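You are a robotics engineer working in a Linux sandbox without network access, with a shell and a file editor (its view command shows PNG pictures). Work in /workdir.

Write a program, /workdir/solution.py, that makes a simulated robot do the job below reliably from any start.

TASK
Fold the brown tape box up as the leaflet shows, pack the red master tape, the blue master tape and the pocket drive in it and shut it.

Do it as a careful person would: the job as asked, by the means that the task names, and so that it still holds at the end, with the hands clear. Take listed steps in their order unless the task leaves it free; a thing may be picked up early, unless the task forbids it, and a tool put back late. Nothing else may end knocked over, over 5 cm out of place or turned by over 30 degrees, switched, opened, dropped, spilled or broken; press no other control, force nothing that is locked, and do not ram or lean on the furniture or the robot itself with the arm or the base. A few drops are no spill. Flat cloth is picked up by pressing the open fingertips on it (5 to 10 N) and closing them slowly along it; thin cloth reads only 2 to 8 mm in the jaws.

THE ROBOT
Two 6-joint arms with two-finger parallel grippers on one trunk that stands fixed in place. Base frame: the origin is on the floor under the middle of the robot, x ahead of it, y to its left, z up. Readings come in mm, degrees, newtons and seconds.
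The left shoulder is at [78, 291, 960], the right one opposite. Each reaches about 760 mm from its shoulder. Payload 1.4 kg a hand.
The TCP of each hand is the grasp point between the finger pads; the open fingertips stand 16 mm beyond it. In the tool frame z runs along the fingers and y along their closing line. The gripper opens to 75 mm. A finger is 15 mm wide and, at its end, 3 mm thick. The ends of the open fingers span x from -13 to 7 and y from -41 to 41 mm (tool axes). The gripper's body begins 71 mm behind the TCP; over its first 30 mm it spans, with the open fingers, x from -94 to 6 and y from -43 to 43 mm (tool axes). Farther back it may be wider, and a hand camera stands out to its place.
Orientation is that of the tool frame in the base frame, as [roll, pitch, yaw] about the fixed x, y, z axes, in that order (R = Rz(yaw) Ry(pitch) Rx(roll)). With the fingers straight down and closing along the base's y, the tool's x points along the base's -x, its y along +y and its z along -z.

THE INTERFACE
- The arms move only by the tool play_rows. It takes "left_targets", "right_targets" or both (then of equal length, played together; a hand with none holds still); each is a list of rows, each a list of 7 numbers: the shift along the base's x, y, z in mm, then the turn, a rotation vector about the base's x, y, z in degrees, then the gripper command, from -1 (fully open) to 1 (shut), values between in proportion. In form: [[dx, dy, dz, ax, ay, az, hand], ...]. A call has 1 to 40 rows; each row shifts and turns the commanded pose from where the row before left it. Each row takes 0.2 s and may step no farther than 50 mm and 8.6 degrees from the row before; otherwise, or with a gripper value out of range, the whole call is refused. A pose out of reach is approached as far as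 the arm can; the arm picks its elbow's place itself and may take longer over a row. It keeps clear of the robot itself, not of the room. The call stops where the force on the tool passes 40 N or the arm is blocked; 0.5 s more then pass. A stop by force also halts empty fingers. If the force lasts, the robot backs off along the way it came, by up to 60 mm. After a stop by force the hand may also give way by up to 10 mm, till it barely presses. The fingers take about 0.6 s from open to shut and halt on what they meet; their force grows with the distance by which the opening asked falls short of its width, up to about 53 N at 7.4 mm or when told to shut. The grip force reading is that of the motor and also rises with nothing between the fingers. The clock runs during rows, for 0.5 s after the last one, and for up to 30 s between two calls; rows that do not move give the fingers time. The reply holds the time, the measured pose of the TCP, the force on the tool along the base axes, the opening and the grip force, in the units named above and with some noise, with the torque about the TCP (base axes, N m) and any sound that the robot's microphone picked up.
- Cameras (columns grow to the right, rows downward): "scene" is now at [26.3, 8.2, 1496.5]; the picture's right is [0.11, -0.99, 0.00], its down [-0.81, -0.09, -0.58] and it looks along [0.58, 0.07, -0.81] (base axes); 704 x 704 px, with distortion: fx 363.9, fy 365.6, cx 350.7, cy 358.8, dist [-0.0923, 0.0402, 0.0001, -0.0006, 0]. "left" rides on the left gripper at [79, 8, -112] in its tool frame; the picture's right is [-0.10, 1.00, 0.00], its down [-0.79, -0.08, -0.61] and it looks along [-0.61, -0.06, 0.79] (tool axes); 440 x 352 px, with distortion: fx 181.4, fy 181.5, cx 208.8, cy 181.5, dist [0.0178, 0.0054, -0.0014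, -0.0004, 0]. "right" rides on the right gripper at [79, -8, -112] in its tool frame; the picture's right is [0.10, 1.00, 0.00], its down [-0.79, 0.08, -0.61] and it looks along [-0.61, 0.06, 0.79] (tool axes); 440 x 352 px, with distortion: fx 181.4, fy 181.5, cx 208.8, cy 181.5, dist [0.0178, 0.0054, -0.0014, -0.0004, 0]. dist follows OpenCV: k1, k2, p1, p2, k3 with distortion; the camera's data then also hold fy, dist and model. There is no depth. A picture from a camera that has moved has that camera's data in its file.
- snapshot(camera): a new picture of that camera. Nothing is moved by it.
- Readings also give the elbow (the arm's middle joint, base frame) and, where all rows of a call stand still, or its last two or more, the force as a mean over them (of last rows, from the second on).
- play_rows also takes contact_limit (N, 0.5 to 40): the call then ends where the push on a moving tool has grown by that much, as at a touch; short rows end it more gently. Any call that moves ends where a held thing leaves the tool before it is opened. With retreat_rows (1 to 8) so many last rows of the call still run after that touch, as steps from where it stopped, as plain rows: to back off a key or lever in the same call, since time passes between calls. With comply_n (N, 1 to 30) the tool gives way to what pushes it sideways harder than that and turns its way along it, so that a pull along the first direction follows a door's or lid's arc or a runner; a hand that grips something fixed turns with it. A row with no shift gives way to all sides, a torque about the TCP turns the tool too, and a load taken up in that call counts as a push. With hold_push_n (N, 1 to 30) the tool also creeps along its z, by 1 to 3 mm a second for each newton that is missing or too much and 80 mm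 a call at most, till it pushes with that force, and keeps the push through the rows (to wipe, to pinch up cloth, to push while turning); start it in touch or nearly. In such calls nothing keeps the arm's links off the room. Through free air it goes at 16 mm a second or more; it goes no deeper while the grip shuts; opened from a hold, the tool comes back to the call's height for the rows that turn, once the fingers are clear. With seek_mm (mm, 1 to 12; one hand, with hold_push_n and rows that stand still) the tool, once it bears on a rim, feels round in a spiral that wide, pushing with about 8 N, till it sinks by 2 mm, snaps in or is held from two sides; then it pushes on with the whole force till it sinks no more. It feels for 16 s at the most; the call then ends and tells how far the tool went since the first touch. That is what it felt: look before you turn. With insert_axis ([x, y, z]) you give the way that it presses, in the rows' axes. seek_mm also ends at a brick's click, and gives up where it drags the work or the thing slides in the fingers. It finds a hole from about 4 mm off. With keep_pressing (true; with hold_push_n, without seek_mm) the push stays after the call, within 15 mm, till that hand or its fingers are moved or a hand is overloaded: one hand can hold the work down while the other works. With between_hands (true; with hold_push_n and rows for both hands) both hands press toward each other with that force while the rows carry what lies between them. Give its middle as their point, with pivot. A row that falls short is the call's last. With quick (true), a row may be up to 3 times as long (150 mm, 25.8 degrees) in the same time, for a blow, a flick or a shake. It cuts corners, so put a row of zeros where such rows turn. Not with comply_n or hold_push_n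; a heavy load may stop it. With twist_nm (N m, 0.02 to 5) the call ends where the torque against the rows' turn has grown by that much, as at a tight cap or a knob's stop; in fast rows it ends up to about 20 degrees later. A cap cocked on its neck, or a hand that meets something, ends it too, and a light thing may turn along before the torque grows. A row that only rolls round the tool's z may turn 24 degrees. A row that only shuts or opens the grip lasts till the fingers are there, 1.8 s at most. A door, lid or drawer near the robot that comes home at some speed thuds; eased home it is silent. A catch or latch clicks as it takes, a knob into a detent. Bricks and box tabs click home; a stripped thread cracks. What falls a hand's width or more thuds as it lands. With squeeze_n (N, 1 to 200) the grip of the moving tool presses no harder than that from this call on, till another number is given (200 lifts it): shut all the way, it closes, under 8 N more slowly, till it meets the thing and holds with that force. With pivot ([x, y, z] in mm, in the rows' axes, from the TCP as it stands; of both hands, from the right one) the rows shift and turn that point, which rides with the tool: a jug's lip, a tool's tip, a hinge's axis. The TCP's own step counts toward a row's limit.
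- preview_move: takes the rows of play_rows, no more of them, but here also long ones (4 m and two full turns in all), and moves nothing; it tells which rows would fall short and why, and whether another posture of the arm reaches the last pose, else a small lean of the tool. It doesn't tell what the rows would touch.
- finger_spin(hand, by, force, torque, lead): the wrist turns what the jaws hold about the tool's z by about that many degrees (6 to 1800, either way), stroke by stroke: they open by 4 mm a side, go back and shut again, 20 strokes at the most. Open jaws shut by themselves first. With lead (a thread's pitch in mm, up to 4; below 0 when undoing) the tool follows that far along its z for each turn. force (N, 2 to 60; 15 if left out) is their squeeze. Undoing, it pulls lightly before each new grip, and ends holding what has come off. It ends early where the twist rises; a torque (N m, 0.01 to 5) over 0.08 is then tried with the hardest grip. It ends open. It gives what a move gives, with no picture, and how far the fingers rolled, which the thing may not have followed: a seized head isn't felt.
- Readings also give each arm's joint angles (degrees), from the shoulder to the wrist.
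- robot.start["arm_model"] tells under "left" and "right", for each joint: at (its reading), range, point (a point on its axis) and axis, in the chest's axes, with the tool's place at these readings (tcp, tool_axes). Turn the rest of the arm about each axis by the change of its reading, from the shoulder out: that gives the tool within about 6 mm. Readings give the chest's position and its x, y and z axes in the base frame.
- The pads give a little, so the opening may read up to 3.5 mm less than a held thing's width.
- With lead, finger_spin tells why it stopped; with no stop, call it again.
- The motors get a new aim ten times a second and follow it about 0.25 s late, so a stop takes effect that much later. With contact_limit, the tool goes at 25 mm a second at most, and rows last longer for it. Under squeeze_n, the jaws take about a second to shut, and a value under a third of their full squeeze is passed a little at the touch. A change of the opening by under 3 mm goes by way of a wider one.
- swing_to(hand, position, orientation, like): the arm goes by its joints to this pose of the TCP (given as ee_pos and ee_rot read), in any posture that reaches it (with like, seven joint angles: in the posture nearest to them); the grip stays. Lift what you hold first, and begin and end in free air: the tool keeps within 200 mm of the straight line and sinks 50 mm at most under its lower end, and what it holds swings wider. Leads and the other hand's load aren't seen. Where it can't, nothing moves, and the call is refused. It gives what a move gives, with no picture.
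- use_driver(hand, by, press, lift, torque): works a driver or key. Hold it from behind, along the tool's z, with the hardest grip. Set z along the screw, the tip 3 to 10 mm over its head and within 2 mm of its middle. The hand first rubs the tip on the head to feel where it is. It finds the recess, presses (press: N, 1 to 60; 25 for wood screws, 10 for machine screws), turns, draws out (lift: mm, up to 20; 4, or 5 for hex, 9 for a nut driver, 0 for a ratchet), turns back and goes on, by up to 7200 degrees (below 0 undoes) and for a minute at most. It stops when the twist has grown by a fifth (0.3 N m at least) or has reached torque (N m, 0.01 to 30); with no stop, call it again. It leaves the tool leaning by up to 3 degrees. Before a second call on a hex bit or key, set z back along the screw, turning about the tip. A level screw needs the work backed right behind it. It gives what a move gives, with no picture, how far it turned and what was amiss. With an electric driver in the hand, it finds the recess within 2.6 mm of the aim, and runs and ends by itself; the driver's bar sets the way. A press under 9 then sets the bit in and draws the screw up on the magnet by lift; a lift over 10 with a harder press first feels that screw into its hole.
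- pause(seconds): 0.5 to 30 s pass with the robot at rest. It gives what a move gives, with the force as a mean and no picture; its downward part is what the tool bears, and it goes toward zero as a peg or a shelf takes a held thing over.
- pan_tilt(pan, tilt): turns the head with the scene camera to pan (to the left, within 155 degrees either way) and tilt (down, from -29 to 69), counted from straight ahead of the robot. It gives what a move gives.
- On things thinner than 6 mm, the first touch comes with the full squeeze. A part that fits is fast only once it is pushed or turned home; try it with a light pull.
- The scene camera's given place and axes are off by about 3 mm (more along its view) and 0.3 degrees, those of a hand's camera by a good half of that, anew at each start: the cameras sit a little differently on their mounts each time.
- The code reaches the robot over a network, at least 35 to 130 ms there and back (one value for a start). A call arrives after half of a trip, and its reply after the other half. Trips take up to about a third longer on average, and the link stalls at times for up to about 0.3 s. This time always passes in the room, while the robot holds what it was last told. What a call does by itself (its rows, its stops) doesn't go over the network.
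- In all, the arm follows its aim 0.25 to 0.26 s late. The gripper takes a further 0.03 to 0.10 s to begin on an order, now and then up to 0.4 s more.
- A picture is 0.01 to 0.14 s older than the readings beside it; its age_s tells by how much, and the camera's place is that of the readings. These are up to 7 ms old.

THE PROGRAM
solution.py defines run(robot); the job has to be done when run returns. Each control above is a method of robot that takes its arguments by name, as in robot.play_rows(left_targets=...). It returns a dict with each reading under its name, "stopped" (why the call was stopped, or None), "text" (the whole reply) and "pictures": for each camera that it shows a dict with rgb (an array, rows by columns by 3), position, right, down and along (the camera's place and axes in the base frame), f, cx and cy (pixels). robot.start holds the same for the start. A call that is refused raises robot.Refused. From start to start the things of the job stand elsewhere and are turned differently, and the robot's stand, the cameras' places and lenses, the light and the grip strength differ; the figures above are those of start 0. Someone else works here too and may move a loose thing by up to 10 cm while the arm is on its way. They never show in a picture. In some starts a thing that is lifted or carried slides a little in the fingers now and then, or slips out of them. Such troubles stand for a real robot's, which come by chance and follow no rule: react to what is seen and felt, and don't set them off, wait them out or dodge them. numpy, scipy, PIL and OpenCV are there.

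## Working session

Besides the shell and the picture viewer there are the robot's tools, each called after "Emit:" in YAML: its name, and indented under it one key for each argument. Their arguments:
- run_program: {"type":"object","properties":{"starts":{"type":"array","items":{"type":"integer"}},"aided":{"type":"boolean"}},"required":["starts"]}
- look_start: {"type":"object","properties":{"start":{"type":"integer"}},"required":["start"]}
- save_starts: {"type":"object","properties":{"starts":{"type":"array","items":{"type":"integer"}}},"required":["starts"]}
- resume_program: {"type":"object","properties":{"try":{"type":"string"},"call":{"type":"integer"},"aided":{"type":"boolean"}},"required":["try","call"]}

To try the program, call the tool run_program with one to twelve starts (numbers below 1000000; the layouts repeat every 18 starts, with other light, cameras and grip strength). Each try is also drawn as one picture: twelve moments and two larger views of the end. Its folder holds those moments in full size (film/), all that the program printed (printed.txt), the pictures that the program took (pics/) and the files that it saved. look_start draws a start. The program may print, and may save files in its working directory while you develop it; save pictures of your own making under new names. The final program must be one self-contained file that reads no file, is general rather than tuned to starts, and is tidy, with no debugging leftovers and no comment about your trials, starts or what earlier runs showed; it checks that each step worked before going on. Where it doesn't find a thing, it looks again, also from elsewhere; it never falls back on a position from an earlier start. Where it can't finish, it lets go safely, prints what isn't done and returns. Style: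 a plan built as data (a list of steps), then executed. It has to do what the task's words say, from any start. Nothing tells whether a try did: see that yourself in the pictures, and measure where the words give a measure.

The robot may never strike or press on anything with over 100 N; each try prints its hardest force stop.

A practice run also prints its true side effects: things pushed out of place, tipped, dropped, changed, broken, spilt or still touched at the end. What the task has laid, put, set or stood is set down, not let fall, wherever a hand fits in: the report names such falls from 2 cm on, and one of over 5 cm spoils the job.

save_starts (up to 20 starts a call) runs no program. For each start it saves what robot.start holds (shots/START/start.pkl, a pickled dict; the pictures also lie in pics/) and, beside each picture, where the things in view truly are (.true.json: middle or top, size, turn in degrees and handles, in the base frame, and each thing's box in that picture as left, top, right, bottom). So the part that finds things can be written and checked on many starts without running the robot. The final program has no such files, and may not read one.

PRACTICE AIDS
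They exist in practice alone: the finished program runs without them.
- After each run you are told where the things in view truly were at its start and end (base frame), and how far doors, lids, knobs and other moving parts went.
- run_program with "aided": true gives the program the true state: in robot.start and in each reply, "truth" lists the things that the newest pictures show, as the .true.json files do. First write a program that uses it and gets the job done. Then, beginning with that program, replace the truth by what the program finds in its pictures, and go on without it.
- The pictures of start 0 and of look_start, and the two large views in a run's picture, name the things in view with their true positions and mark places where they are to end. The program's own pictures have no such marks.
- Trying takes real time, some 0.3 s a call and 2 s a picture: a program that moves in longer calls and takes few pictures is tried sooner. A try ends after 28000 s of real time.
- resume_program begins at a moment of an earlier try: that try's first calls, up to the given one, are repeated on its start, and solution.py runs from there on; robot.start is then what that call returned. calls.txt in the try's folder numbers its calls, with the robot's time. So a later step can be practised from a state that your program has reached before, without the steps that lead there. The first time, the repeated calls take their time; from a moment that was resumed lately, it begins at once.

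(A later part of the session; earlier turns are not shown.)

```bash
cd /workdir && cat src/p3_box.py src/p4_eyes.py
```

```text
# ---------------------------------------------------------------- the box

CARD = 3.0


def mirrored(half):
    return half + [(-x, y) for x, y in half[::-1]]


def box_panels():
    """For each panel of the flat blank: its parent, a point and the axis of its crease, and its outline.

    The box's x runs across it, away from the robot; its y runs from the front wall to the lid.
    """
    panels = {}

    def add(name, parent, pivot, axis, outline):
        panels[name] = (parent, vec(*pivot, 0), vec(*axis, 0), np.array([(x, y, 0.0) for x, y in outline]))

    add("base", None, (0, 0), (1, 0), mirrored([(91.5, -97), (91.5, 96)]))
    add("front wall", "base", (0, -97), (-1, 0), mirrored([(93, -148), (93, -97)]))
    add("wall top", "front wall", (0, -148), (-1, 0), mirrored([(90, -154.5), (90, -148)]))
    add("inner wall", "wall top", (0, -154.5), (-1, 0),
        mirrored([(32, -204.5), (33, -207.5), (67, -207.5), (68, -204.5), (87, -204.5), (89.5, -154.5)]))
    add("back wall", "base", (0, 96), (1, 0), mirrored([(92, 96), (92, 147)]))
    add("lid", "back wall", (0, 147), (1, 0), mirrored([(87.5, 147), (87.5, 331)]))
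    add("flap", "lid", (0, 331), (1, 0), mirrored([(82, 331), (71, 371)]))
    for s, name in ((1, "far"), (-1, "near")):
        def sided(outline):
            return [(s * x, y) for x, y in outline][::s]
        add(name + " side", "base", (s * 91.5, 0), (0, -s), sided([(91.5, -93.5), (143, -93.5), (143, 93), (91.5, 93)]))
        add(name + " front ear", name + " side", (0, -93.5), (-1, 0),
            sided([(94.5, -154), (131.5, -154), (141.5, -134), (141.5, -93.5), (94.5, -93.5)]))
        add(name + " back ear", name + " side", (0, 93), (1, 0),
            sided([(94.5, 93), (141.1, 93), (141.1, 131.5), (131.3, 151), (94.5, 151)]))
        add(name + " wing", "lid", (s * 86.5, 0), (0, -s),
            sided([(86.5, 151), (104, 160), (119, 178), (130, 199), (130, 306), (86.5, 323)]))
    return panels


PANELS = box_panels()
CREASES = [name for name in PANELS if name != "base"]


def placed_panels(angles):
    """The frame of each panel's middle plane in the box's frame, for the angles of the creases."""
    frames = {"base": Frame(Z * CARD / 2, np.eye(3))}
    for name, angle in zip(CREASES, angles):
        parent, pivot, axis, _ = PANELS[name]
        bend, above = turn(axis * angle), frames[parent]
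        frames[name] = Frame(above.origin + above.axes @ (pivot - bend @ pivot), above.axes @ bend)
    return frames


def rim_points(name, step=6.0):
    """Points along a panel's outline, its direction at each, and whether they lie on the panel's crease."""
    parent, pivot, axis, outline = PANELS[name]
    points, directions = [], []
    for a, b in zip(outline, np.roll(outline, -1, 0)):
        length = np.linalg.norm(b - a)
        count = int(length / step)
        points += [a + (b - a) * (i + 0.5) / count for i in range(count)]
        directions += [(b - a) / length] * count
    return np.array(points), np.array(directions), np.linalg.norm(np.cross(points - pivot, axis), axis=1) < 0.1 * bool(parent)


def slab(name):
    """The planes that bound a panel, without its tabs."""
    corners = np.maximum(PANELS[name][3], vec(-999, -204.5, 0))
    return np.unique(ConvexHull(np.vstack([corners + Z * CARD / 2, corners - Z * CARD / 2])).equations.round(6), axis=0)


RIMS = {name: rim_points(name) for name in PANELS}
SLABS = {name: slab(name) for name in PANELS}


def first_met(frames, eye, points):
    """The index of the first panel that the ray from an eye through each point meets; one past the last for none."""
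    depths = np.full((len(frames) + 1, len(points)), 1e6)
    for depth, (name, frame) in zip(depths, frames.items()):
        planes = SLABS[name]
        rate = (points - eye) @ frame.axes @ planes[:, :3].T + 1e-9
        crossing = -(planes[:, :3] @ frame.local(eye) + planes[:, 3]) / rate
        enter, leave = np.where(rate < 0, crossing, 0).max(1), np.where(rate > 0, crossing, np.inf).min(1)
        depth[:] = np.where(enter < leave, enter, np.inf)
    return depths.argmin(0)


def on_table(pose):
    return Frame(vec(*pose[:2], TABLE), rz(pose[2]))


# ---------------------------------------------------------------- seeing

def gripper_parts(opening, laden):
    """Corners, in the tool frame, of convex pieces that cover a gripper and what it holds."""
    parts = [[(x, y, z) for x in (-94, 8) for y in (-49, 49) for z in (-69, -108)],
             [(x, y, z) for x in (-78, -10) for y in (-34, 34) for z in (-100, -160)]]
    if laden:
        parts.append([(x, y, z) for x in (-58, 58) for y in (-32, 32) for z in (4, 25)])
    for s in (1, -1):
        levels = ((-6, 3, 4, 17), (-27, 4, 10, -10), (-78, 7, 26, -75))
        parts.append([(x, s * (opening / 2 + y), z) for low, high, thick, z in levels for x in (low, high) for y in (-1, thick)])
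    return [np.array(part, float) for part in parts]


CUBE = np.array([(x, y, z) for x in (-1, 1) for y in (-1, 1) for z in (-1, 1)], float)


class View:
    """A picture, with the arms' readings at its time."""

    def __init__(self, camera, picture, rig):
        self.camera, self.picture = camera, picture
        self.rgb = picture["rgb"].astype(np.float32)
        self.joints = {hand: rig.joints(hand) for hand in HANDS}
        self.openings = {hand: rig.width(hand) for hand in HANDS}
        self.laden = {hand: rig.laden(hand) for hand in HANDS}
        u, _, vt = np.linalg.svd(np.stack([picture[name] for name in ("right", "down", "along")], 1))
        self.given = Frame(picture["position"], u @ vt)
        self.brown = cv2.GaussianBlur(self.rgb[..., 0] - 0.55 * self.rgb[..., 2], (0, 0), 0.7)
        self.green = cv2.GaussianBlur(0.6 * self.rgb[..., 1], (0, 0), 0.7)
        self.light = cv2.GaussianBlur(self.rgb[..., 0], (0, 0), 2.0) + 25

    def pixels(self, points):
        """Where points, given in the camera's frame, show."""
        p = self.picture
        depth = np.maximum(points[..., 2], 8.0)
        x, y = points[..., 0] / depth, points[..., 1] / depth
        k1, k2, p1, p2, _ = p["dist"]
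        r = np.minimum(x * x + y * y, 2.5)
        scale = 1 + k1 * r + k2 * r * r
        return np.stack([p["f"] * (x * scale + 2 * p1 * x * y + p2 * (r + 2 * x * x)) + p["cx"],
                         p["fy"] * (y * scale + p1 * (r + 2 * y * y) + 2 * p2 * x * y) + p["cy"]], -1)

    def blank_mask(self):
        return np.zeros(self.rgb.shape[:2], np.uint8)

    def paint(self, mask, points):
        """Fills the convex hull of points, given in the camera's frame."""
        points = points[points[:, 2] > 8]
        if len(points) > 2:
            hull = cv2.convexHull(np.round(np.clip(self.pixels(points), -4000, 4000) * 4).astype(np.int32))
            cv2.fillConvexPoly(mask, hull, 1, shift=2)


def sample(image, pixels, order=1, outside=0.0):
    return map_coordinates(image, [pixels[..., 1], pixels[..., 0]], order=order, cval=outside)


class Outline:
    """Points on the box's edges in a view, for a camera pose in the box's frame and the creases' angles.

    Edges show where card ends, and where a standing panel borders on a level one, which is lit better.
    Their normals point away from the brighter side.
    """

    def __init__(self, view, camera, angles, hidden):
        self.view, self.hidden, frames, found = view, hidden, placed_panels(angles), []
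        facing = [np.sign(frame.local(camera.origin)[2]) for frame in frames.values()]
        lit = np.array([side * frame.axes[2, 2] for side, frame in zip(facing, frames.values())] + [0.0])
        for index, (name, frame) in enumerate(frames.items()):
            points, directions, on_crease = RIMS[name]
            across = np.cross(directions, points - frame.local(camera.origin)) * -facing[index]
            across /= np.linalg.norm(across, axis=1)[:, None]
            outward = np.sign(across[:, 2])
            outer_face = np.where(outward * frame.axes[2, 2] < -0.7, -outward, outward)
            for inner, face in [(0, outer_face), (1, np.full(len(points), facing[index]))][:1 + int(lit[index] < 0.5)]:
                shift = np.outer(face, Z) + np.cross(Z, directions) * (on_crease & (face > 0))[:, None]
                found.append(np.column_stack([np.tile((index, inner), (len(points), 1)), points + shift * CARD / 2, directions, across]))
        found = np.vstack(found)
        self.panel, self.inner, self.points, self.directions = found[:, 0].astype(int), found[:, 1] > 0, found[:, 2:5], found[:, 5:8]
        places, across = self.in_box(angles, self.points), self.in_box(angles, found[:, 8:], 0)
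        self.at, depth = view.pixels(camera.local(places)), camera.local(places)[:, 2]
        along, beside = (view.pixels(camera.local(places + step)) - self.at for step in (self.in_box(angles, self.directions, 0), across))
        scale = np.linalg.norm(along, axis=1) + 1e-9
        self.normals = along[:, ::-1] * vec(1, -1) / scale[:, None]
        pixels_per_mm = (beside * self.normals).sum(1) + 1e-9
        self.normals *= (np.sign(pixels_per_mm) * (1 - 2 * self.inner))[:, None]
        self.weights = np.minimum(1.0, 1.5 * scale)
        keep = (depth > 40) & (scale > 0.1)
        for reach in (-3.0, 3.0):
            keep &= sample(hidden, self.at + reach * self.normals, 0, 1) == 0
        for reach in (3.0, 5.0, -2.0):
            met = first_met(frames, camera.origin, (places + across * (reach / np.abs(pixels_per_mm))[:, None])[keep])
            if reach > 0:
                keep[keep] = np.where(self.inner[keep], lit[met] > 0.9, met == len(frames))
            else:
                keep[keep] = ~self.inner[keep] | (met == self.panel[keep])
        for name in ("panel", "inner", "points", "directions", "at", "normals", "weights"):
            setattr(self, name, getattr(self, name)[keep])
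        # Points of several panels that fall on one edge count once.
        apart = self.at - self.at[:, None]
        across, along = (np.abs((apart * way[:, None]).sum(2)) for way in (self.normals, self.normals[:, ::-1] * vec(1, -1)))
        self.weights /= ((across < 1.5) & (along < 3 * scale[keep, None])).sum(1)

    def in_box(self, angles, vectors, are_points=1):
        frames = list(placed_panels(angles).values())
        axes, origins = np.array([f.axes for f in frames]), np.array([f.origin for f in frames])
        return np.einsum("nij,nj->ni", axes[self.panel], vectors) + are_points * origins[self.panel]

    def pixels(self, camera, angles):
        return self.view.pixels(camera.local(self.in_box(angles, self.points)))

    def profiles(self, reach):
        """How sharp an edge there is, from 0 to 1, at each half pixel along each point's normal."""
        offsets = np.arange(-reach - 1, reach + 1.1, 0.5)
        pixels = self.at[:, None] + self.normals[:, None] * offsets[:, None]
        level = np.where(self.inner[:, None], sample(self.view.green, pixels), sample(self.view.brown, pixels))
        clear = sample(self.hidden, pixels, 0, 1) == 0
        drop = (level[:, :-4] - level[:, 4:]) * clear[:, :-4] * clear[:, 4:]
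        return offsets[2:-2], drop, np.tanh(np.maximum(drop, 0) / (0.16 * sample(self.view.light, pixels[:, 2:-2], outside=25)))

    def edges(self, reach):
        """For each point, how far along its normal the nearest edge lies, and how much that counts."""
        offsets, drop, sharp = self.profiles(reach + 1)
        peak = np.clip((np.maximum(drop, 0) * np.exp(-0.5 * (offsets / reach) ** 2)).argmax(1), 1, len(offsets) - 2)
        before, best, after = (drop[np.arange(len(peak)), peak + k] for k in (-1, 0, 1))
        between = np.clip(0.5 * (before - after) / np.minimum(before - 2 * best + after, -1e-6), -1, 1)
        return offsets[peak] + 0.5 * between, self.weights * sharp[np.arange(len(peak)), peak] ** 2

    def crosswise(self, angles):
        """For each point, how much its edge runs across the box rather than along it."""
        return np.clip(2 - 2 * self.in_box(angles, self.directions, 0)[:, 1] ** 2, 0, 1)

    def support(self, reach=1.5):
        """For each point, how well the picture shows an edge there."""
        return self.profiles(reach)[2].max(1) if len(self.at) else np.zeros(0)


ITEMS = {"pocket drive": (96.0, 50.0), "red tape": (80.0, 58.0), "blue tape": (80.0, 58.0)}
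THICK = 16.0
MAT_DEPTH = 320.0

POSE, ANGLES = slice(0, 3), slice(3, 17)
ARM = {"left": slice(17, 29), "right": slice(29, 41)}
MOUNT = {"left": slice(41, 47), "right": slice(47, 53), "scene": slice(53, 59)}
STATES, UNKNOWNS = 59, 21
ARM_SPREAD = vec(1.0, 1.0, 1.2, 2.5, 2.0, 2.0, 0.08, 0.15, 0.4, 14, 10, 8)


class Eyes:
    """A Kalman filter over the box's pose, its creases, and the errors of the arms and cameras."""

    def __init__(self, rig):
        self.rig, self.state, spread = rig, np.zeros(STATES), np.full(STATES, 0.02)
        for hand in HANDS:
            self.state[ARM[hand]][6:9] = 0.03, 0.25, 0.5
            spread[ARM[hand]] = ARM_SPREAD
            spread[MOUNT[hand]] = 1.3, 1.3, 1.8, 0.17, 0.17, 0.17
            rig.errors[hand] = self.state[ARM[hand]]
        spread[MOUNT["scene"]] = 2.5, 2.5, 3.5, 0.25, 0.25, 0.25
        self.covariance = np.diag(spread ** 2)
        self.pinned, self.random = set(), np.random.default_rng(0)

    @property
    def pose(self):
        return self.state[POSE].copy()

    @property
    def box(self):
        return on_table(self.pose)

    def angle(self, crease):
        return self.state[ANGLES][CREASES.index(crease)]

    def expect(self, index, value, spread):
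        self.state[index] = value
        self.covariance[index, :] = self.covariance[:, index] = 0
        self.covariance[index, index] = spread ** 2

    def folded(self, crease, angle, spread=3.0):
        self.expect(ANGLES.start + CREASES.index(crease), angle, spread)

    def pin(self, crease, angle):
        """The crease is locked at an angle for good."""
        self.folded(crease, angle, 0.3)
        self.pinned.add(crease)

    def moved(self, pose=None, spread=4.0):
        """The box was touched, or put at a pose."""
        if pose is not None:
            self.state[POSE] = pose
        self.covariance[POSE, POSE] += np.diag(vec(spread, spread, spread / 3) ** 2)

    def doubt(self, amount, camera):
        """Lets the box's pose and its folded creases drift by some share of their range, and a camera's arm a little."""
        self.moved(spread=12 * amount)
        loose = [abs(self.angle(crease)) > 2 and crease not in self.pinned for crease in CREASES]
        self.covariance[ANGLES, ANGLES] += np.diag(vec(*loose) * (7 * amount) ** 2)
        if camera in HANDS:
            self.covariance[ARM[camera], ARM[camera]] += np.diag((0.04 * ARM_SPREAD) ** 2)

    def take(self, camera):
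        self.rig.wait(0.5)
        return View(camera, self.rig.robot.snapshot(camera=camera)["pictures"][camera], self.rig)

    def camera(self, view, state=None):
        """Where a view's camera truly is."""
        state = self.state if state is None else state
< truncated lines 303-330 >
...gles=None):
        return Outline(view, self.camera(view).seen_from(self.box), self.state[ANGLES] if angles is None else angles,
                       self.hidden(view))

    def trust_head(self):
        """Takes the head's camera as the reference from now on."""
        for index in range(MOUNT["scene"].start, MOUNT["scene"].stop):
            self.expect(index, self.state[index], 0.01)

    def fit(self, view, guesses=({},), poses=(), least=0.45):
        """Fits the box's silhouette to a view, for each guess at the angles of creases; says whether the box was found.

        It is sought near its last pose and near the given ones; least is the share of its edges that has to show.
        """
        hidden, trials, before = self.hidden(view), [], (self.state.copy(), self.covariance.copy())
        for pose in [(), *poses]:
            for guess in guesses:
                for index, (value, spread) in enumerate(zip(pose, (8.0, 8.0, 3.0))):
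                    self.expect(index, value, spread)
                for crease, angle in guess.items():
                    self.folded(crease, angle, 4.0 if crease == "front wall" else 8.5)
                trials.append(self.trial(view, hidden, least))
                self.state[:], self.covariance = before[0], before[1].copy()
        _, state, covariance = max(trials, key=lambda trial: trial[0])
        if state is None:
            return False
        self.state[:], self.covariance = state, covariance
        return True

    def trial(self, view, hidden, least):
        """The score of the best silhouette near the expected one, and the filter's state and covariance with it."""
        failure = -np.inf, None, None
        seen = lambda state: self.camera(view, state).seen_from(on_table(state[POSE]))
        camera, angles = seen(self.state), self.state[ANGLES].copy()
        # The unknowns: a nudge of the camera, changes of the angles, and how far blur shifts all edges.
        link = np.zeros((UNKNOWNS, STATES))
        for i, step in enumerate(0.01 * np.eye(STATES)):
            other = seen(self.state + step).seen_from(camera)
            link[:6, i] = np.r_[other.origin, turn_of(other.axes)] / 0.01
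        link[6:-1, ANGLES] = np.eye(len(CREASES))
        jitter = vec(0.6, 0.6, 0.6, 0.25, 0.25, 0.25) * (0.25 if view.camera == "scene" else 1.0)
        prior = link @ self.covariance @ link.T + np.diag(np.r_[jitter, np.zeros(len(CREASES)), 0.4] ** 2)
        firmness, change = np.linalg.inv(prior), np.zeros(UNKNOWNS)
        for reach in (None, 6.0, 4.0, 2.5, 2.0):
            outline = Outline(view, camera.nudged(change), angles + change[6:-1], hidden)
            if len(outline.at) < 25:
                return failure
            shift = lambda c: ((outline.pixels(camera.nudged(c), angles + c[6:-1]) - outline.at) * outline.normals).sum(1) + c[-1]
            slopes = np.stack([(shift(change + 0.05 * e) - change[-1]) / 0.05 for e in np.eye(UNKNOWNS)], 1)
            if reach is None:
                change = self.search(outline, slopes, prior)
                continue
            edge, trust = outline.edges(reach)
            step = np.zeros(UNKNOWNS)
            for _ in range(6):
                weights = 0.6 * trust / (1 + ((edge - change[-1] - slopes @ step) / (0.35 * reach)) ** 2) ** 2
                information = slopes.T @ (slopes * weights[:, None]) + firmness
                step = np.linalg.solve(information, slopes.T @ (weights * (edge - change[-1])) - firmness @ change)
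            change = change + step
        outline = Outline(view, camera.nudged(change), angles + change[6:-1], hidden)
        support, surprise = outline.support(), change @ firmness @ change
        crosswise = outline.crosswise(angles + change[6:-1])
        shares = [(share @ support + 2) / (share.sum() + 2) for share in outline.weights * np.array([crosswise, 1 - crosswise])]
        self.last = shares, surprise, len(support)  # DEV
        if min(shares) < least or np.mean(shares) < least + 0.1 or surprise > 80:
            return failure
        gain = self.covariance @ link.T @ firmness
        return (outline.weights @ (support - 0.45) - 0.2 * surprise, self.state + gain @ change,
                self.covariance - gain @ (prior - np.linalg.inv(information)) @ gain.T)

    def search(self, outline, slopes, prior):
        """The change, among those that the prior allows, that lays the most points on edges."""
        reach = float(np.clip(np.ceil(3 * np.sqrt(np.einsum("ij,jk,ik->i", slopes, prior, slopes)).max()), 4, 45))
        offsets, _, sharp = outline.profiles(reach)
        root, middle, spread = np.linalg.cholesky(prior), np.zeros(UNKNOWNS), 1.3 * np.eye(UNKNOWNS)
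        for blur in np.geomspace(reach / 6, 0.8, 7):
            soft = cv2.GaussianBlur(cv2.dilate(sharp, np.ones((1, 2 * int(blur) + 1))), (0, 1), 2 * blur) * outline.weights[:, None]
            trials = middle + self.random.normal(size=(1200, UNKNOWNS)) @ spread.T
            index = np.clip(np.round((trials @ (slopes @ root).T - offsets[0]) * 2), 0, len(offsets) - 1).astype(int)
            scores = soft[np.arange(len(soft)), index].sum(1) - 0.3 * (trials ** 2).sum(1)
            best = trials[np.argsort(-scores)[:60]]
            middle, spread = best.mean(0), np.linalg.cholesky(1.3 * np.cov(best.T) + 1e-4 * np.eye(UNKNOWNS))
        return root @ middle

    def overhead(self, view, image, frame, count, pitch, height):
        """An image of a view, redrawn as from above at a height, count cells to each side of a frame's origin."""
        line = pitch * np.arange(-count, count + 1, dtype=np.float32)
        plane = frame.seen_from(self.camera(view))
        origin, axes = plane.at(0, 0, height).astype(np.float32), plane.axes.astype(np.float32)
        pixels = view.pixels(origin + line[:, None, None] * axes[:, 0] + line[:, None] * axes[:, 1]).astype(np.float32)
        return cv2.remap(image, pixels, None, cv2.INTER_LINEAR)

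    def match(self, view, names, centre, reach, pitch, yaws):
        """For each named item, the scores and the poses of its best matches near a centre.

        Colour counts only in the head's view, since labels glare in the hands' views; there the word on the drive helps.
        """
        clipped = 4 * np.maximum(view.rgb - 235, 0) * (view.camera == "scene")
        image = np.dstack([np.log(view.rgb + clipped + 20), 1 - self.hidden(view)]).astype(np.float32)
        cells, margin = int(reach / pitch), int(64 / pitch)
        line, best = pitch * np.arange(-cells - margin, cells + margin + 1), {name: [] for name in names}
        size = lambda length: 2 * int(length / pitch / 2) + 1
        step = max(1, int(round((2.5 if view.camera == "scene" else 1.5) / pitch)))

        def at(plane, x, y):
            i, j = (margin + int(round(d / pitch)) for d in (x, y))
            return plane[i:i + 2 * cells + 1, j:j + 2 * cells + 1]
        for yaw in yaws:
            frame = on_table((*centre, yaw))
            eye = frame.local(self.camera(view).origin)
            foot, top = (self.overhead(view, image, frame, cells + margin, pitch, height) for height in (0, THICK))
            edges = {}
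            for axis in (0, 1):
                sharp = []
                for plane in (foot, top):
                    smooth = cv2.blur(plane, (size(20), 1) if axis == 0 else (1, size(20)))
                    ahead, behind = np.roll(smooth, step, axis), np.roll(smooth, -step, axis)
                    change = cv2.transform(cv2.absdiff(ahead, behind), np.array([[1, 1, 1, 0]], np.float32))
                    sharp.append(np.where(ahead[..., 3] + behind[..., 3] > 1.9, change / (change + 0.25), 0.3))
                for sign in (1, -1):
                    faces_eye = np.expand_dims(sign * (eye[axis] - line) > 0, 1 - axis)
                    edges[axis, sign] = np.where(faces_eye, *sharp)
            patch = cv2.blur(top, (size(12), size(50)))
            label, body = at(patch, 0, 14), at(patch, 0, -14)
            lighter = (label[..., :3].sum(-1) > body[..., :3].sum(-1))[..., None]
            label, body = np.where(lighter, label, body), np.where(lighter, body, label)
            tint, yellow = body[..., 0] - body[..., 1] - label[..., 0] + label[..., 1], body[..., 1] - body[..., 2]
            strip = cv2.blur(top[..., 1], (size(4), size(32)))
            lettering = np.minimum(at(strip, 0, 10), at(strip, 0, -10)) - at(strip, 0, 0)
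            glare = at(cv2.blur((top[..., 1] > np.log(250)).astype(np.float32), (size(40), size(80))), 0, 0) > 0.15
            lettering = np.maximum(lettering, np.where(glare, 0.03, -0.01))
            colours = {"pocket drive": np.minimum(0.03 + 2 * lettering, label[..., 2] - np.log(72)),
                       "red tape": np.minimum(tint, body[..., 0] - body[..., 1] - 0.2 - np.maximum(yellow - 0.1, 0)),
                       "blue tape": np.minimum(0.1 - tint, body[..., 2] - body[..., 0] - 0.2)}
            strokes = np.abs(np.roll(top[..., 1], 1, 0) - np.roll(top[..., 1], -1, 0)) * (top[..., 3] > 0.95)
            strokes = strokes / (strokes + 0.1 * pitch)
            word, beside, beyond = (cv2.blur(strokes, (size(across), size(along))) for across, along in ((12, 50), (6, 50), (12, 8)))
            word = at(word, 0, 0) - (at(beside, 0, 12) + at(beside, 0, -12) + at(beyond, 38, 0) + at(beyond, -38, 0)) / 4
            x, y = (line[margin:-margin] + (frame.origin @ frame.axes)[axis] for axis in (0, 1))
            unlikely = np.maximum(0.8 - np.minimum(label[..., 3], body[..., 3]), 0) + np.maximum(np.hypot(x[:, None], y) - 780, 0) / 300
            for name in names:
                sides = []
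                for (axis, sign), edge in edges.items():
                    out, along = ITEMS[name][axis] / 2, ITEMS[name][1 - axis] / 2 - 12
                    spots = np.linspace(-along, along, 2 + 2 * axis)
                    sides.append(sum(at(edge, *(sign * out, spot)[::1 - 2 * axis]) - 0.5 * at(edge, *(sign * (out + 10), spot)[::1 - 2 * axis])
                                     for spot in spots) / len(spots))
                score = (sum(sides) / 4 + np.minimum.reduce(sides)) / 2 - unlikely
                if view.camera == "scene":
                    score += 2 * np.minimum(colours[name] - 0.15, 0)
                elif name == "pocket drive":
                    score += 0.7 * np.maximum(word - 0.1, 0)
                for _ in range(3):
                    cell = np.array(np.unravel_index(score.argmax(), score.shape))
                    best[name].append((float(score.max()), vec(*frame.at(*(pitch * (cell - cells)))[:2], yaw)))
                    score = cv2.circle(score, (int(cell[1]), int(cell[0])), int(40 / pitch), -9.0, -1)
        return {name: sorted(found, key=lambda match: -match[0]) for name, found in best.items()}

    def refine(self, view, name, pose, reach=16.0):
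        """The score and the pose of an item's best match near a pose; one that is turned much the same way is preferred."""
        matches = self.match(view, [name], pose[:2], reach, 1.5, np.arange(0, 180, 3.0))[name]
        _, best = max(matches, key=lambda match: match[0] + 0.1 * (abs(wrap(match[1][2] - pose[2], 180)) < 15))
        return self.match(view, [name], best[:2], 5.0, 1.0, best[2] + np.arange(-3, 3.1, 1.0))[name][0]

    def items(self, view, names, known, misled):
        """The scores and poses of the named items in a view of the desk, given where they were and where they proved not to be."""
        matches, found = self.match(view, names, vec(500, -170), 380, 2.5, np.arange(0, 180, 6.0)), {}
        near = lambda pose, places, reach: any(np.linalg.norm(pose[:2] - place[:2]) < reach for place in places)
        packed = [pose for name, pose in known.items() if name not in names and name != self.rig.carrying]
        for name in sorted(names, key=lambda name: "tape" not in name):
            def merit(match):
                score, pose = match
                return (score + 0.1 * near(pose, [known[name]] if name in known else [], 20) - 0.2 * near(pose, misled[name], 20)
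                        - near(pose, packed + [other for _, other in found.values()], 46))
            found[name] = self.refine(view, name, max(matches[name], key=merit)[1])
        return found

    def locate(self, view, guesses):
        """Searches the whole desk for the box, as it is now folded."""
        middle, cells, pitch, margin = vec(440, 130), 75, 4.0, 110
        image = self.overhead(view, np.dstack([view.brown, view.light, 1 - self.hidden(view)]), on_table((*middle, 0)),
                              cells + margin, pitch, CARD)
        brown, clear = cv2.GaussianBlur(image[..., 0], (0, 0), 1.0), cv2.erode(image[..., 2], np.ones((5, 5)))
        slope = np.stack(np.gradient(brown), -1) * (clear / (0.05 * image[..., 1] + 1e-3))[..., None]
        ways = [np.tanh(-slope @ vec(cosd(a), sind(a))).astype(np.float32) for a in range(0, 360, 15)]
        camera, matches = self.camera(view), []
        rows = columns = 2 * cells + 1
        for yaw in np.arange(-60, 61, 2.0):
            box = on_table((*middle, yaw))
            outline = Outline(view, camera.seen_from(box), self.state[ANGLES], view.blank_mask())
            rays = box.world(outline.in_box(self.state[ANGLES], outline.points)[~outline.inner]) - camera.origin
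            spots = camera.origin + rays * (TABLE + CARD - camera.origin[2]) / rays[:, 2:]
            planes = np.cross(camera.axes[:, :2] @ (outline.normals[~outline.inner, ::-1] * vec(-1, 1)).T, rays.T, axis=0).T
            score = np.zeros((rows, columns), np.float32)
            for (i, j), plane in zip(np.round((spots - box.origin)[:, :2] / pitch).astype(int) + margin, planes):
                score += ways[int(round(atan2d(plane[1], plane[0]) / 15)) % 24][i:i + rows, j:j + columns]
            cell = np.array(np.unravel_index(score.argmax(), score.shape))
            matches.append((score.max() / len(spots), vec(*(middle + pitch * (cell - cells)), yaw)))
        matches.sort(key=lambda match: -match[0])
        poses = [self.pose]
        for score, pose in matches:
            if score > 0.85 * matches[0][0] and all(np.any(np.abs(pose - other) > (12, 12, 5)) for other in poses):
                poses.append(pose)
        return self.fit(view, guesses, poses[1:4])

    def desk_edge(self, view):
        """The x of the desk's near edge, from the two long edges of the mat that lies along it."""
        middle, cells, pitch = 440.0, 160, 2.5
        image = self.overhead(view, np.dstack([np.log(view.rgb[..., 2] + 20), 1 - self.hidden(view)]),
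                              on_table((middle, -150, 0)), cells, pitch, 0)
        rise = (np.tanh(2 * (image[4:, :, 0] - image[:-4, :, 0])) * (image[4:, :, 1] * image[:-4, :, 1] > 0.9)).sum(1)
        depth = int(MAT_DEPTH / pitch)
        both = rise[depth:] + 0.5 * cv2.dilate(rise, np.ones((7, 1))).ravel()[:-depth]
        return middle + pitch * (both.argmax() + 2 - cells)
```

```bash
cd /workdir && cat src/p5_job.py
```

```text
# ---------------------------------------------------------------- what is known of the scene

class Job:
    """The robot, and where the box and the things are."""

    def __init__(self, robot):
        self.rig = Rig(robot)
        self.eyes = Eyes(self.rig)
        self.items, self.packed, self.desk_edge, self.guesses = {}, [], None, [{}]
        self.misled = {name: [] for name in ITEMS}

    @property
    def box(self):
        return self.eyes.box

    def expect(self, *guesses):
        """The box is about to be worked on; its creases will be at one of these guesses when it is next seen."""
        self.guesses = list(guesses)
        self.eyes.moved()

    def see(self, camera, find, doubts):
        """Brings the box's pose, its creases and the arm's errors up to date with a camera's picture."""
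        view = self.eyes.take(camera)
        for amount in doubts:
            self.eyes.doubt(amount, camera)
            found = find(view, self.guesses)
            check(self, view, found, self.guesses, 'overview' * (find == self.eyes.locate))  # DEV
            if found:
                self.guesses = [{}]
                return view
        raise Trouble("the box is not to be seen by the %s camera" % camera)

    def look(self, camera, least=0.45):
        self.see(camera, lambda view, guesses: self.eyes.fit(view, guesses, least=least), (0.2, 1.0))

    def overview(self):
        """Finds the box with the head's camera, the hands out of the way; where that fails, the head turns and looks again."""
        self.rig.park(*HANDS)
        for doubts in ((0.3, 1.0, 2.0), (0.3,)):
            with contextlib.suppress(Trouble):
                return self.see("scene", self.eyes.locate, doubts)
            self.rig.turn_head()
        return self.see("scene", self.eyes.locate, (0.3,))

    def find_items(self):
        """Finds the things that lie on the desk; a faint match is taken only when other views show no better one."""
        names = [name for name in ITEMS if name not in self.packed and name != self.rig.carrying]
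        for least in (0.3, 0.3, 0.2):
            view = self.overview()
            found = self.eyes.items(view, names, self.items, self.misled)
            [check_item(self, view, name, *found[name]) for name in names]  # DEV
            unseen = [name for name in names if found[name][0] < least]
            if not unseen:
                self.items.update({name: pose for name, (_, pose) in found.items()})
                return
            self.rig.turn_head()
        raise Trouble("the %s is not to be seen" % unseen[0])

    def approach(self, hand, aim, height=75.0, from_above=False, least=0.45):
        """Takes a hand to the goal that aim gives, and looks, until the box is seen where it was taken to be."""
        for _ in range(3):
            goal, guesses = aim(), self.guesses
            self.rig.travel(height, **{hand: goal})
            if from_above:
                with contextlib.suppress(Trouble):
                    self.look("scene")
                self.guesses = guesses
            self.look(hand, least)
            if np.linalg.norm(aim().place - goal.place) < 15:
                return
        raise Trouble("the box does not keep still")

    def station(self, purpose):
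        """The pose of the box at which the hands reach what they have to, with the box well on the desk.

        To get behind the lid the left arm swings wide, so the box then lies to the right, away from the room's side wall.
        """
        edge = self.desk_edge
        near = max(310, edge + 16)
        return vec(*{"far side": (max(395, edge + 60), 140, 18),
                     "near side": (near + 80, 130, 22),
                     "walls": (max(402, edge + 60), 128, 12 if edge < 175 else 6 if edge < 275 else 0),
                     "far wing": (max(388, edge + 80), 20, 8),
                     "near wing": (near + 138, 5, 12),
                     "flap": (max(410, edge + 90), 10, 4),
                     "packing": (max(400, edge + 70), 15, 0),
                     "lid": (max(398, edge + 68), -62, 0)}[purpose])


def survey(job):
    """Finds the desk and the box, and learns the arms' errors from the hands' views of the blank."""
    job.desk_edge = job.eyes.desk_edge(job.overview())
    say('desk', job.desk_edge)  # DEV
    left = max(230.0, job.box.origin[1] + 20)
    for height, spin in ((140, 0), (100, 80)):
        job.rig.travel(**{hand: Goal(vec(340, y, TABLE + height), rz(-side_of(hand) * spin) @ DOWN, OPEN)
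                          for hand, y in zip(HANDS, (left, left - 300))})
        for hand in HANDS:
            with contextlib.suppress(Trouble):
                job.look(hand)
    job.overview()
    job.eyes.trust_head()


# ---------------------------------------------------------------- pressing and sliding

def press_down(goal, force):
    """Sinks gently from above a goal and builds up a push."""
    return [goal.but(place=goal.place + 12 * Z, pace=16.0), goal.but(pace=6.0), goal.but(force=-force * Z, rows=4)]


def lift_off(rig, hand, height=30.0):
    goal = rig.goal[hand].eased()
    rig.go(hand, goal, goal.but(place=goal.place + 8 * Z, rows=1), goal.but(place=goal.place + height * Z, rows=1, pace=25.0))


def slide(rig, hand, goal, shift, push, grip):
    """Presses the fingertips on a flat thing and drags it along; grip is the share of the push that friction takes."""
    pulling = goal.but(force=push * (grip * unit(shift) - Z), rows=2)
    end = pulling.but(place=goal.place + shift, pace=9.0)
    rig.go(hand, *press_down(goal, push), pulling, end, end.but(rows=2))
    tell(JOB, hand, 'slid', Frame(vec(0, 0, TABLE), np.eye(3)))  # DEV
    rig.go(hand, end.but(place=vec(*rig.where(hand)[:2], goal.place[2]), force=-push * Z, rows=2))
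    lift_off(rig, hand)


def fingertips_on(rig, hand, spot, elbow):
    """The shut fingertips on a spot, the hand leaning as far as it has to in order to reach it."""
    outward = atan2d(*(spot - shoulder(hand))[1::-1])
    leaning = [Goal(spot, rz(outward) @ ry(-lean) @ rz(-90 * side_of(hand)) @ DOWN, 0) for lean in range(0, 64, 3)]
    return next((goal for goal in leaning if rig.reaches(hand, goal, elbow)), leaning[-1])


def hold_down(job, hand, y, push, lean):
    """Presses the shut fingertips on the box, the hand leaning away from the other one."""
    goal = lambda height: Goal(job.box.at(0, y, height), job.box.axes @ rx(-side_of(hand) * lean) @ DOWN, 0)
    job.approach(hand, lambda: goal(70))
    job.rig.go(hand, *press_down(goal(1), push))


def bring_box(job, pose, good=lambda: False):
    """Slides the box toward a pose until it is there or otherwise lies well."""
    for _ in range(7):
        if good() or np.all(np.abs(job.eyes.pose - pose) < (9, 14, 3.5)):
            return
        if not shift_box(job, pose) and not drag_box(job, pose):
            return
        job.overview()
        say('  moved', REC.angles())  # DEV
    raise Trouble("the box would not slide into place")


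def shift_box(job, pose):
    """Takes the box by a standing wall and slides it to a pose; says whether there was a wall within reach."""
    rig, eyes = job.rig, job.eyes

    def way(grip):
        _, x, y, spin = grip
        start = eyes.pose
        count = int(max(2, np.linalg.norm(pose[:2] - start[:2]) / 40, abs(pose[2] - start[2]) / 6))
        return [Goal(frame.at(x, y, 30), frame.axes @ rz(spin) @ DOWN, 0, pace=16.0)
                for frame in map(on_table, np.linspace(start, pose, count + 1))]
    grips = [(hand, 0, -94, 0) for hand in HANDS[::-1] if eyes.angle("inner wall") > 75]
    grips += [(hand, side * 92, y, spin) for side, name in ((1, "far side"), (-1, "near side")) if eyes.angle(name) > 70
              for hand in HANDS for y in (30, 0, 55, -40) for spin in (-90, 90)]
    grip = next((grip for grip in grips if all(rig.reaches(grip[0], goal, 8) and goal.place[0] > 255 for goal in way(grip))), None)
    if grip is None:
        return False
    hand, over = grip[0], lambda goal: goal.but(place=goal.place + 45 * Z, opening=40)
    job.approach(hand, lambda: over(way(grip)[0]))
    path = way(grip)
    rig.go(hand, over(path[0]), path[0].but(opening=40), path[0], path[0].but(rows=3), *path[1:], path[-1].but(rows=2))
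    rig.go(hand, path[-1].but(opening=40, rows=2), over(path[-1]))
    eyes.moved(pose, 8.0)
    return True


def drag_box(job, pose):
    """Presses on the base and drags the box, which hardly turns that way, toward a pose; says whether that could help."""
    goal = lambda height: fingertips_on(job.rig, "left", job.box.at(0, 55, height), 25)
    shift = lambda: on_table(pose).at(0, 55) - job.box.at(0, 55)
    if np.linalg.norm(shift()) < 9:
        return False
    job.approach("left", lambda: goal(70))
    slide(job.rig, "left", goal(1), unit(shift()) * min(130.0, np.linalg.norm(shift())), 7.0, 0.55)
    job.eyes.moved(spread=30.0)
    return True
```

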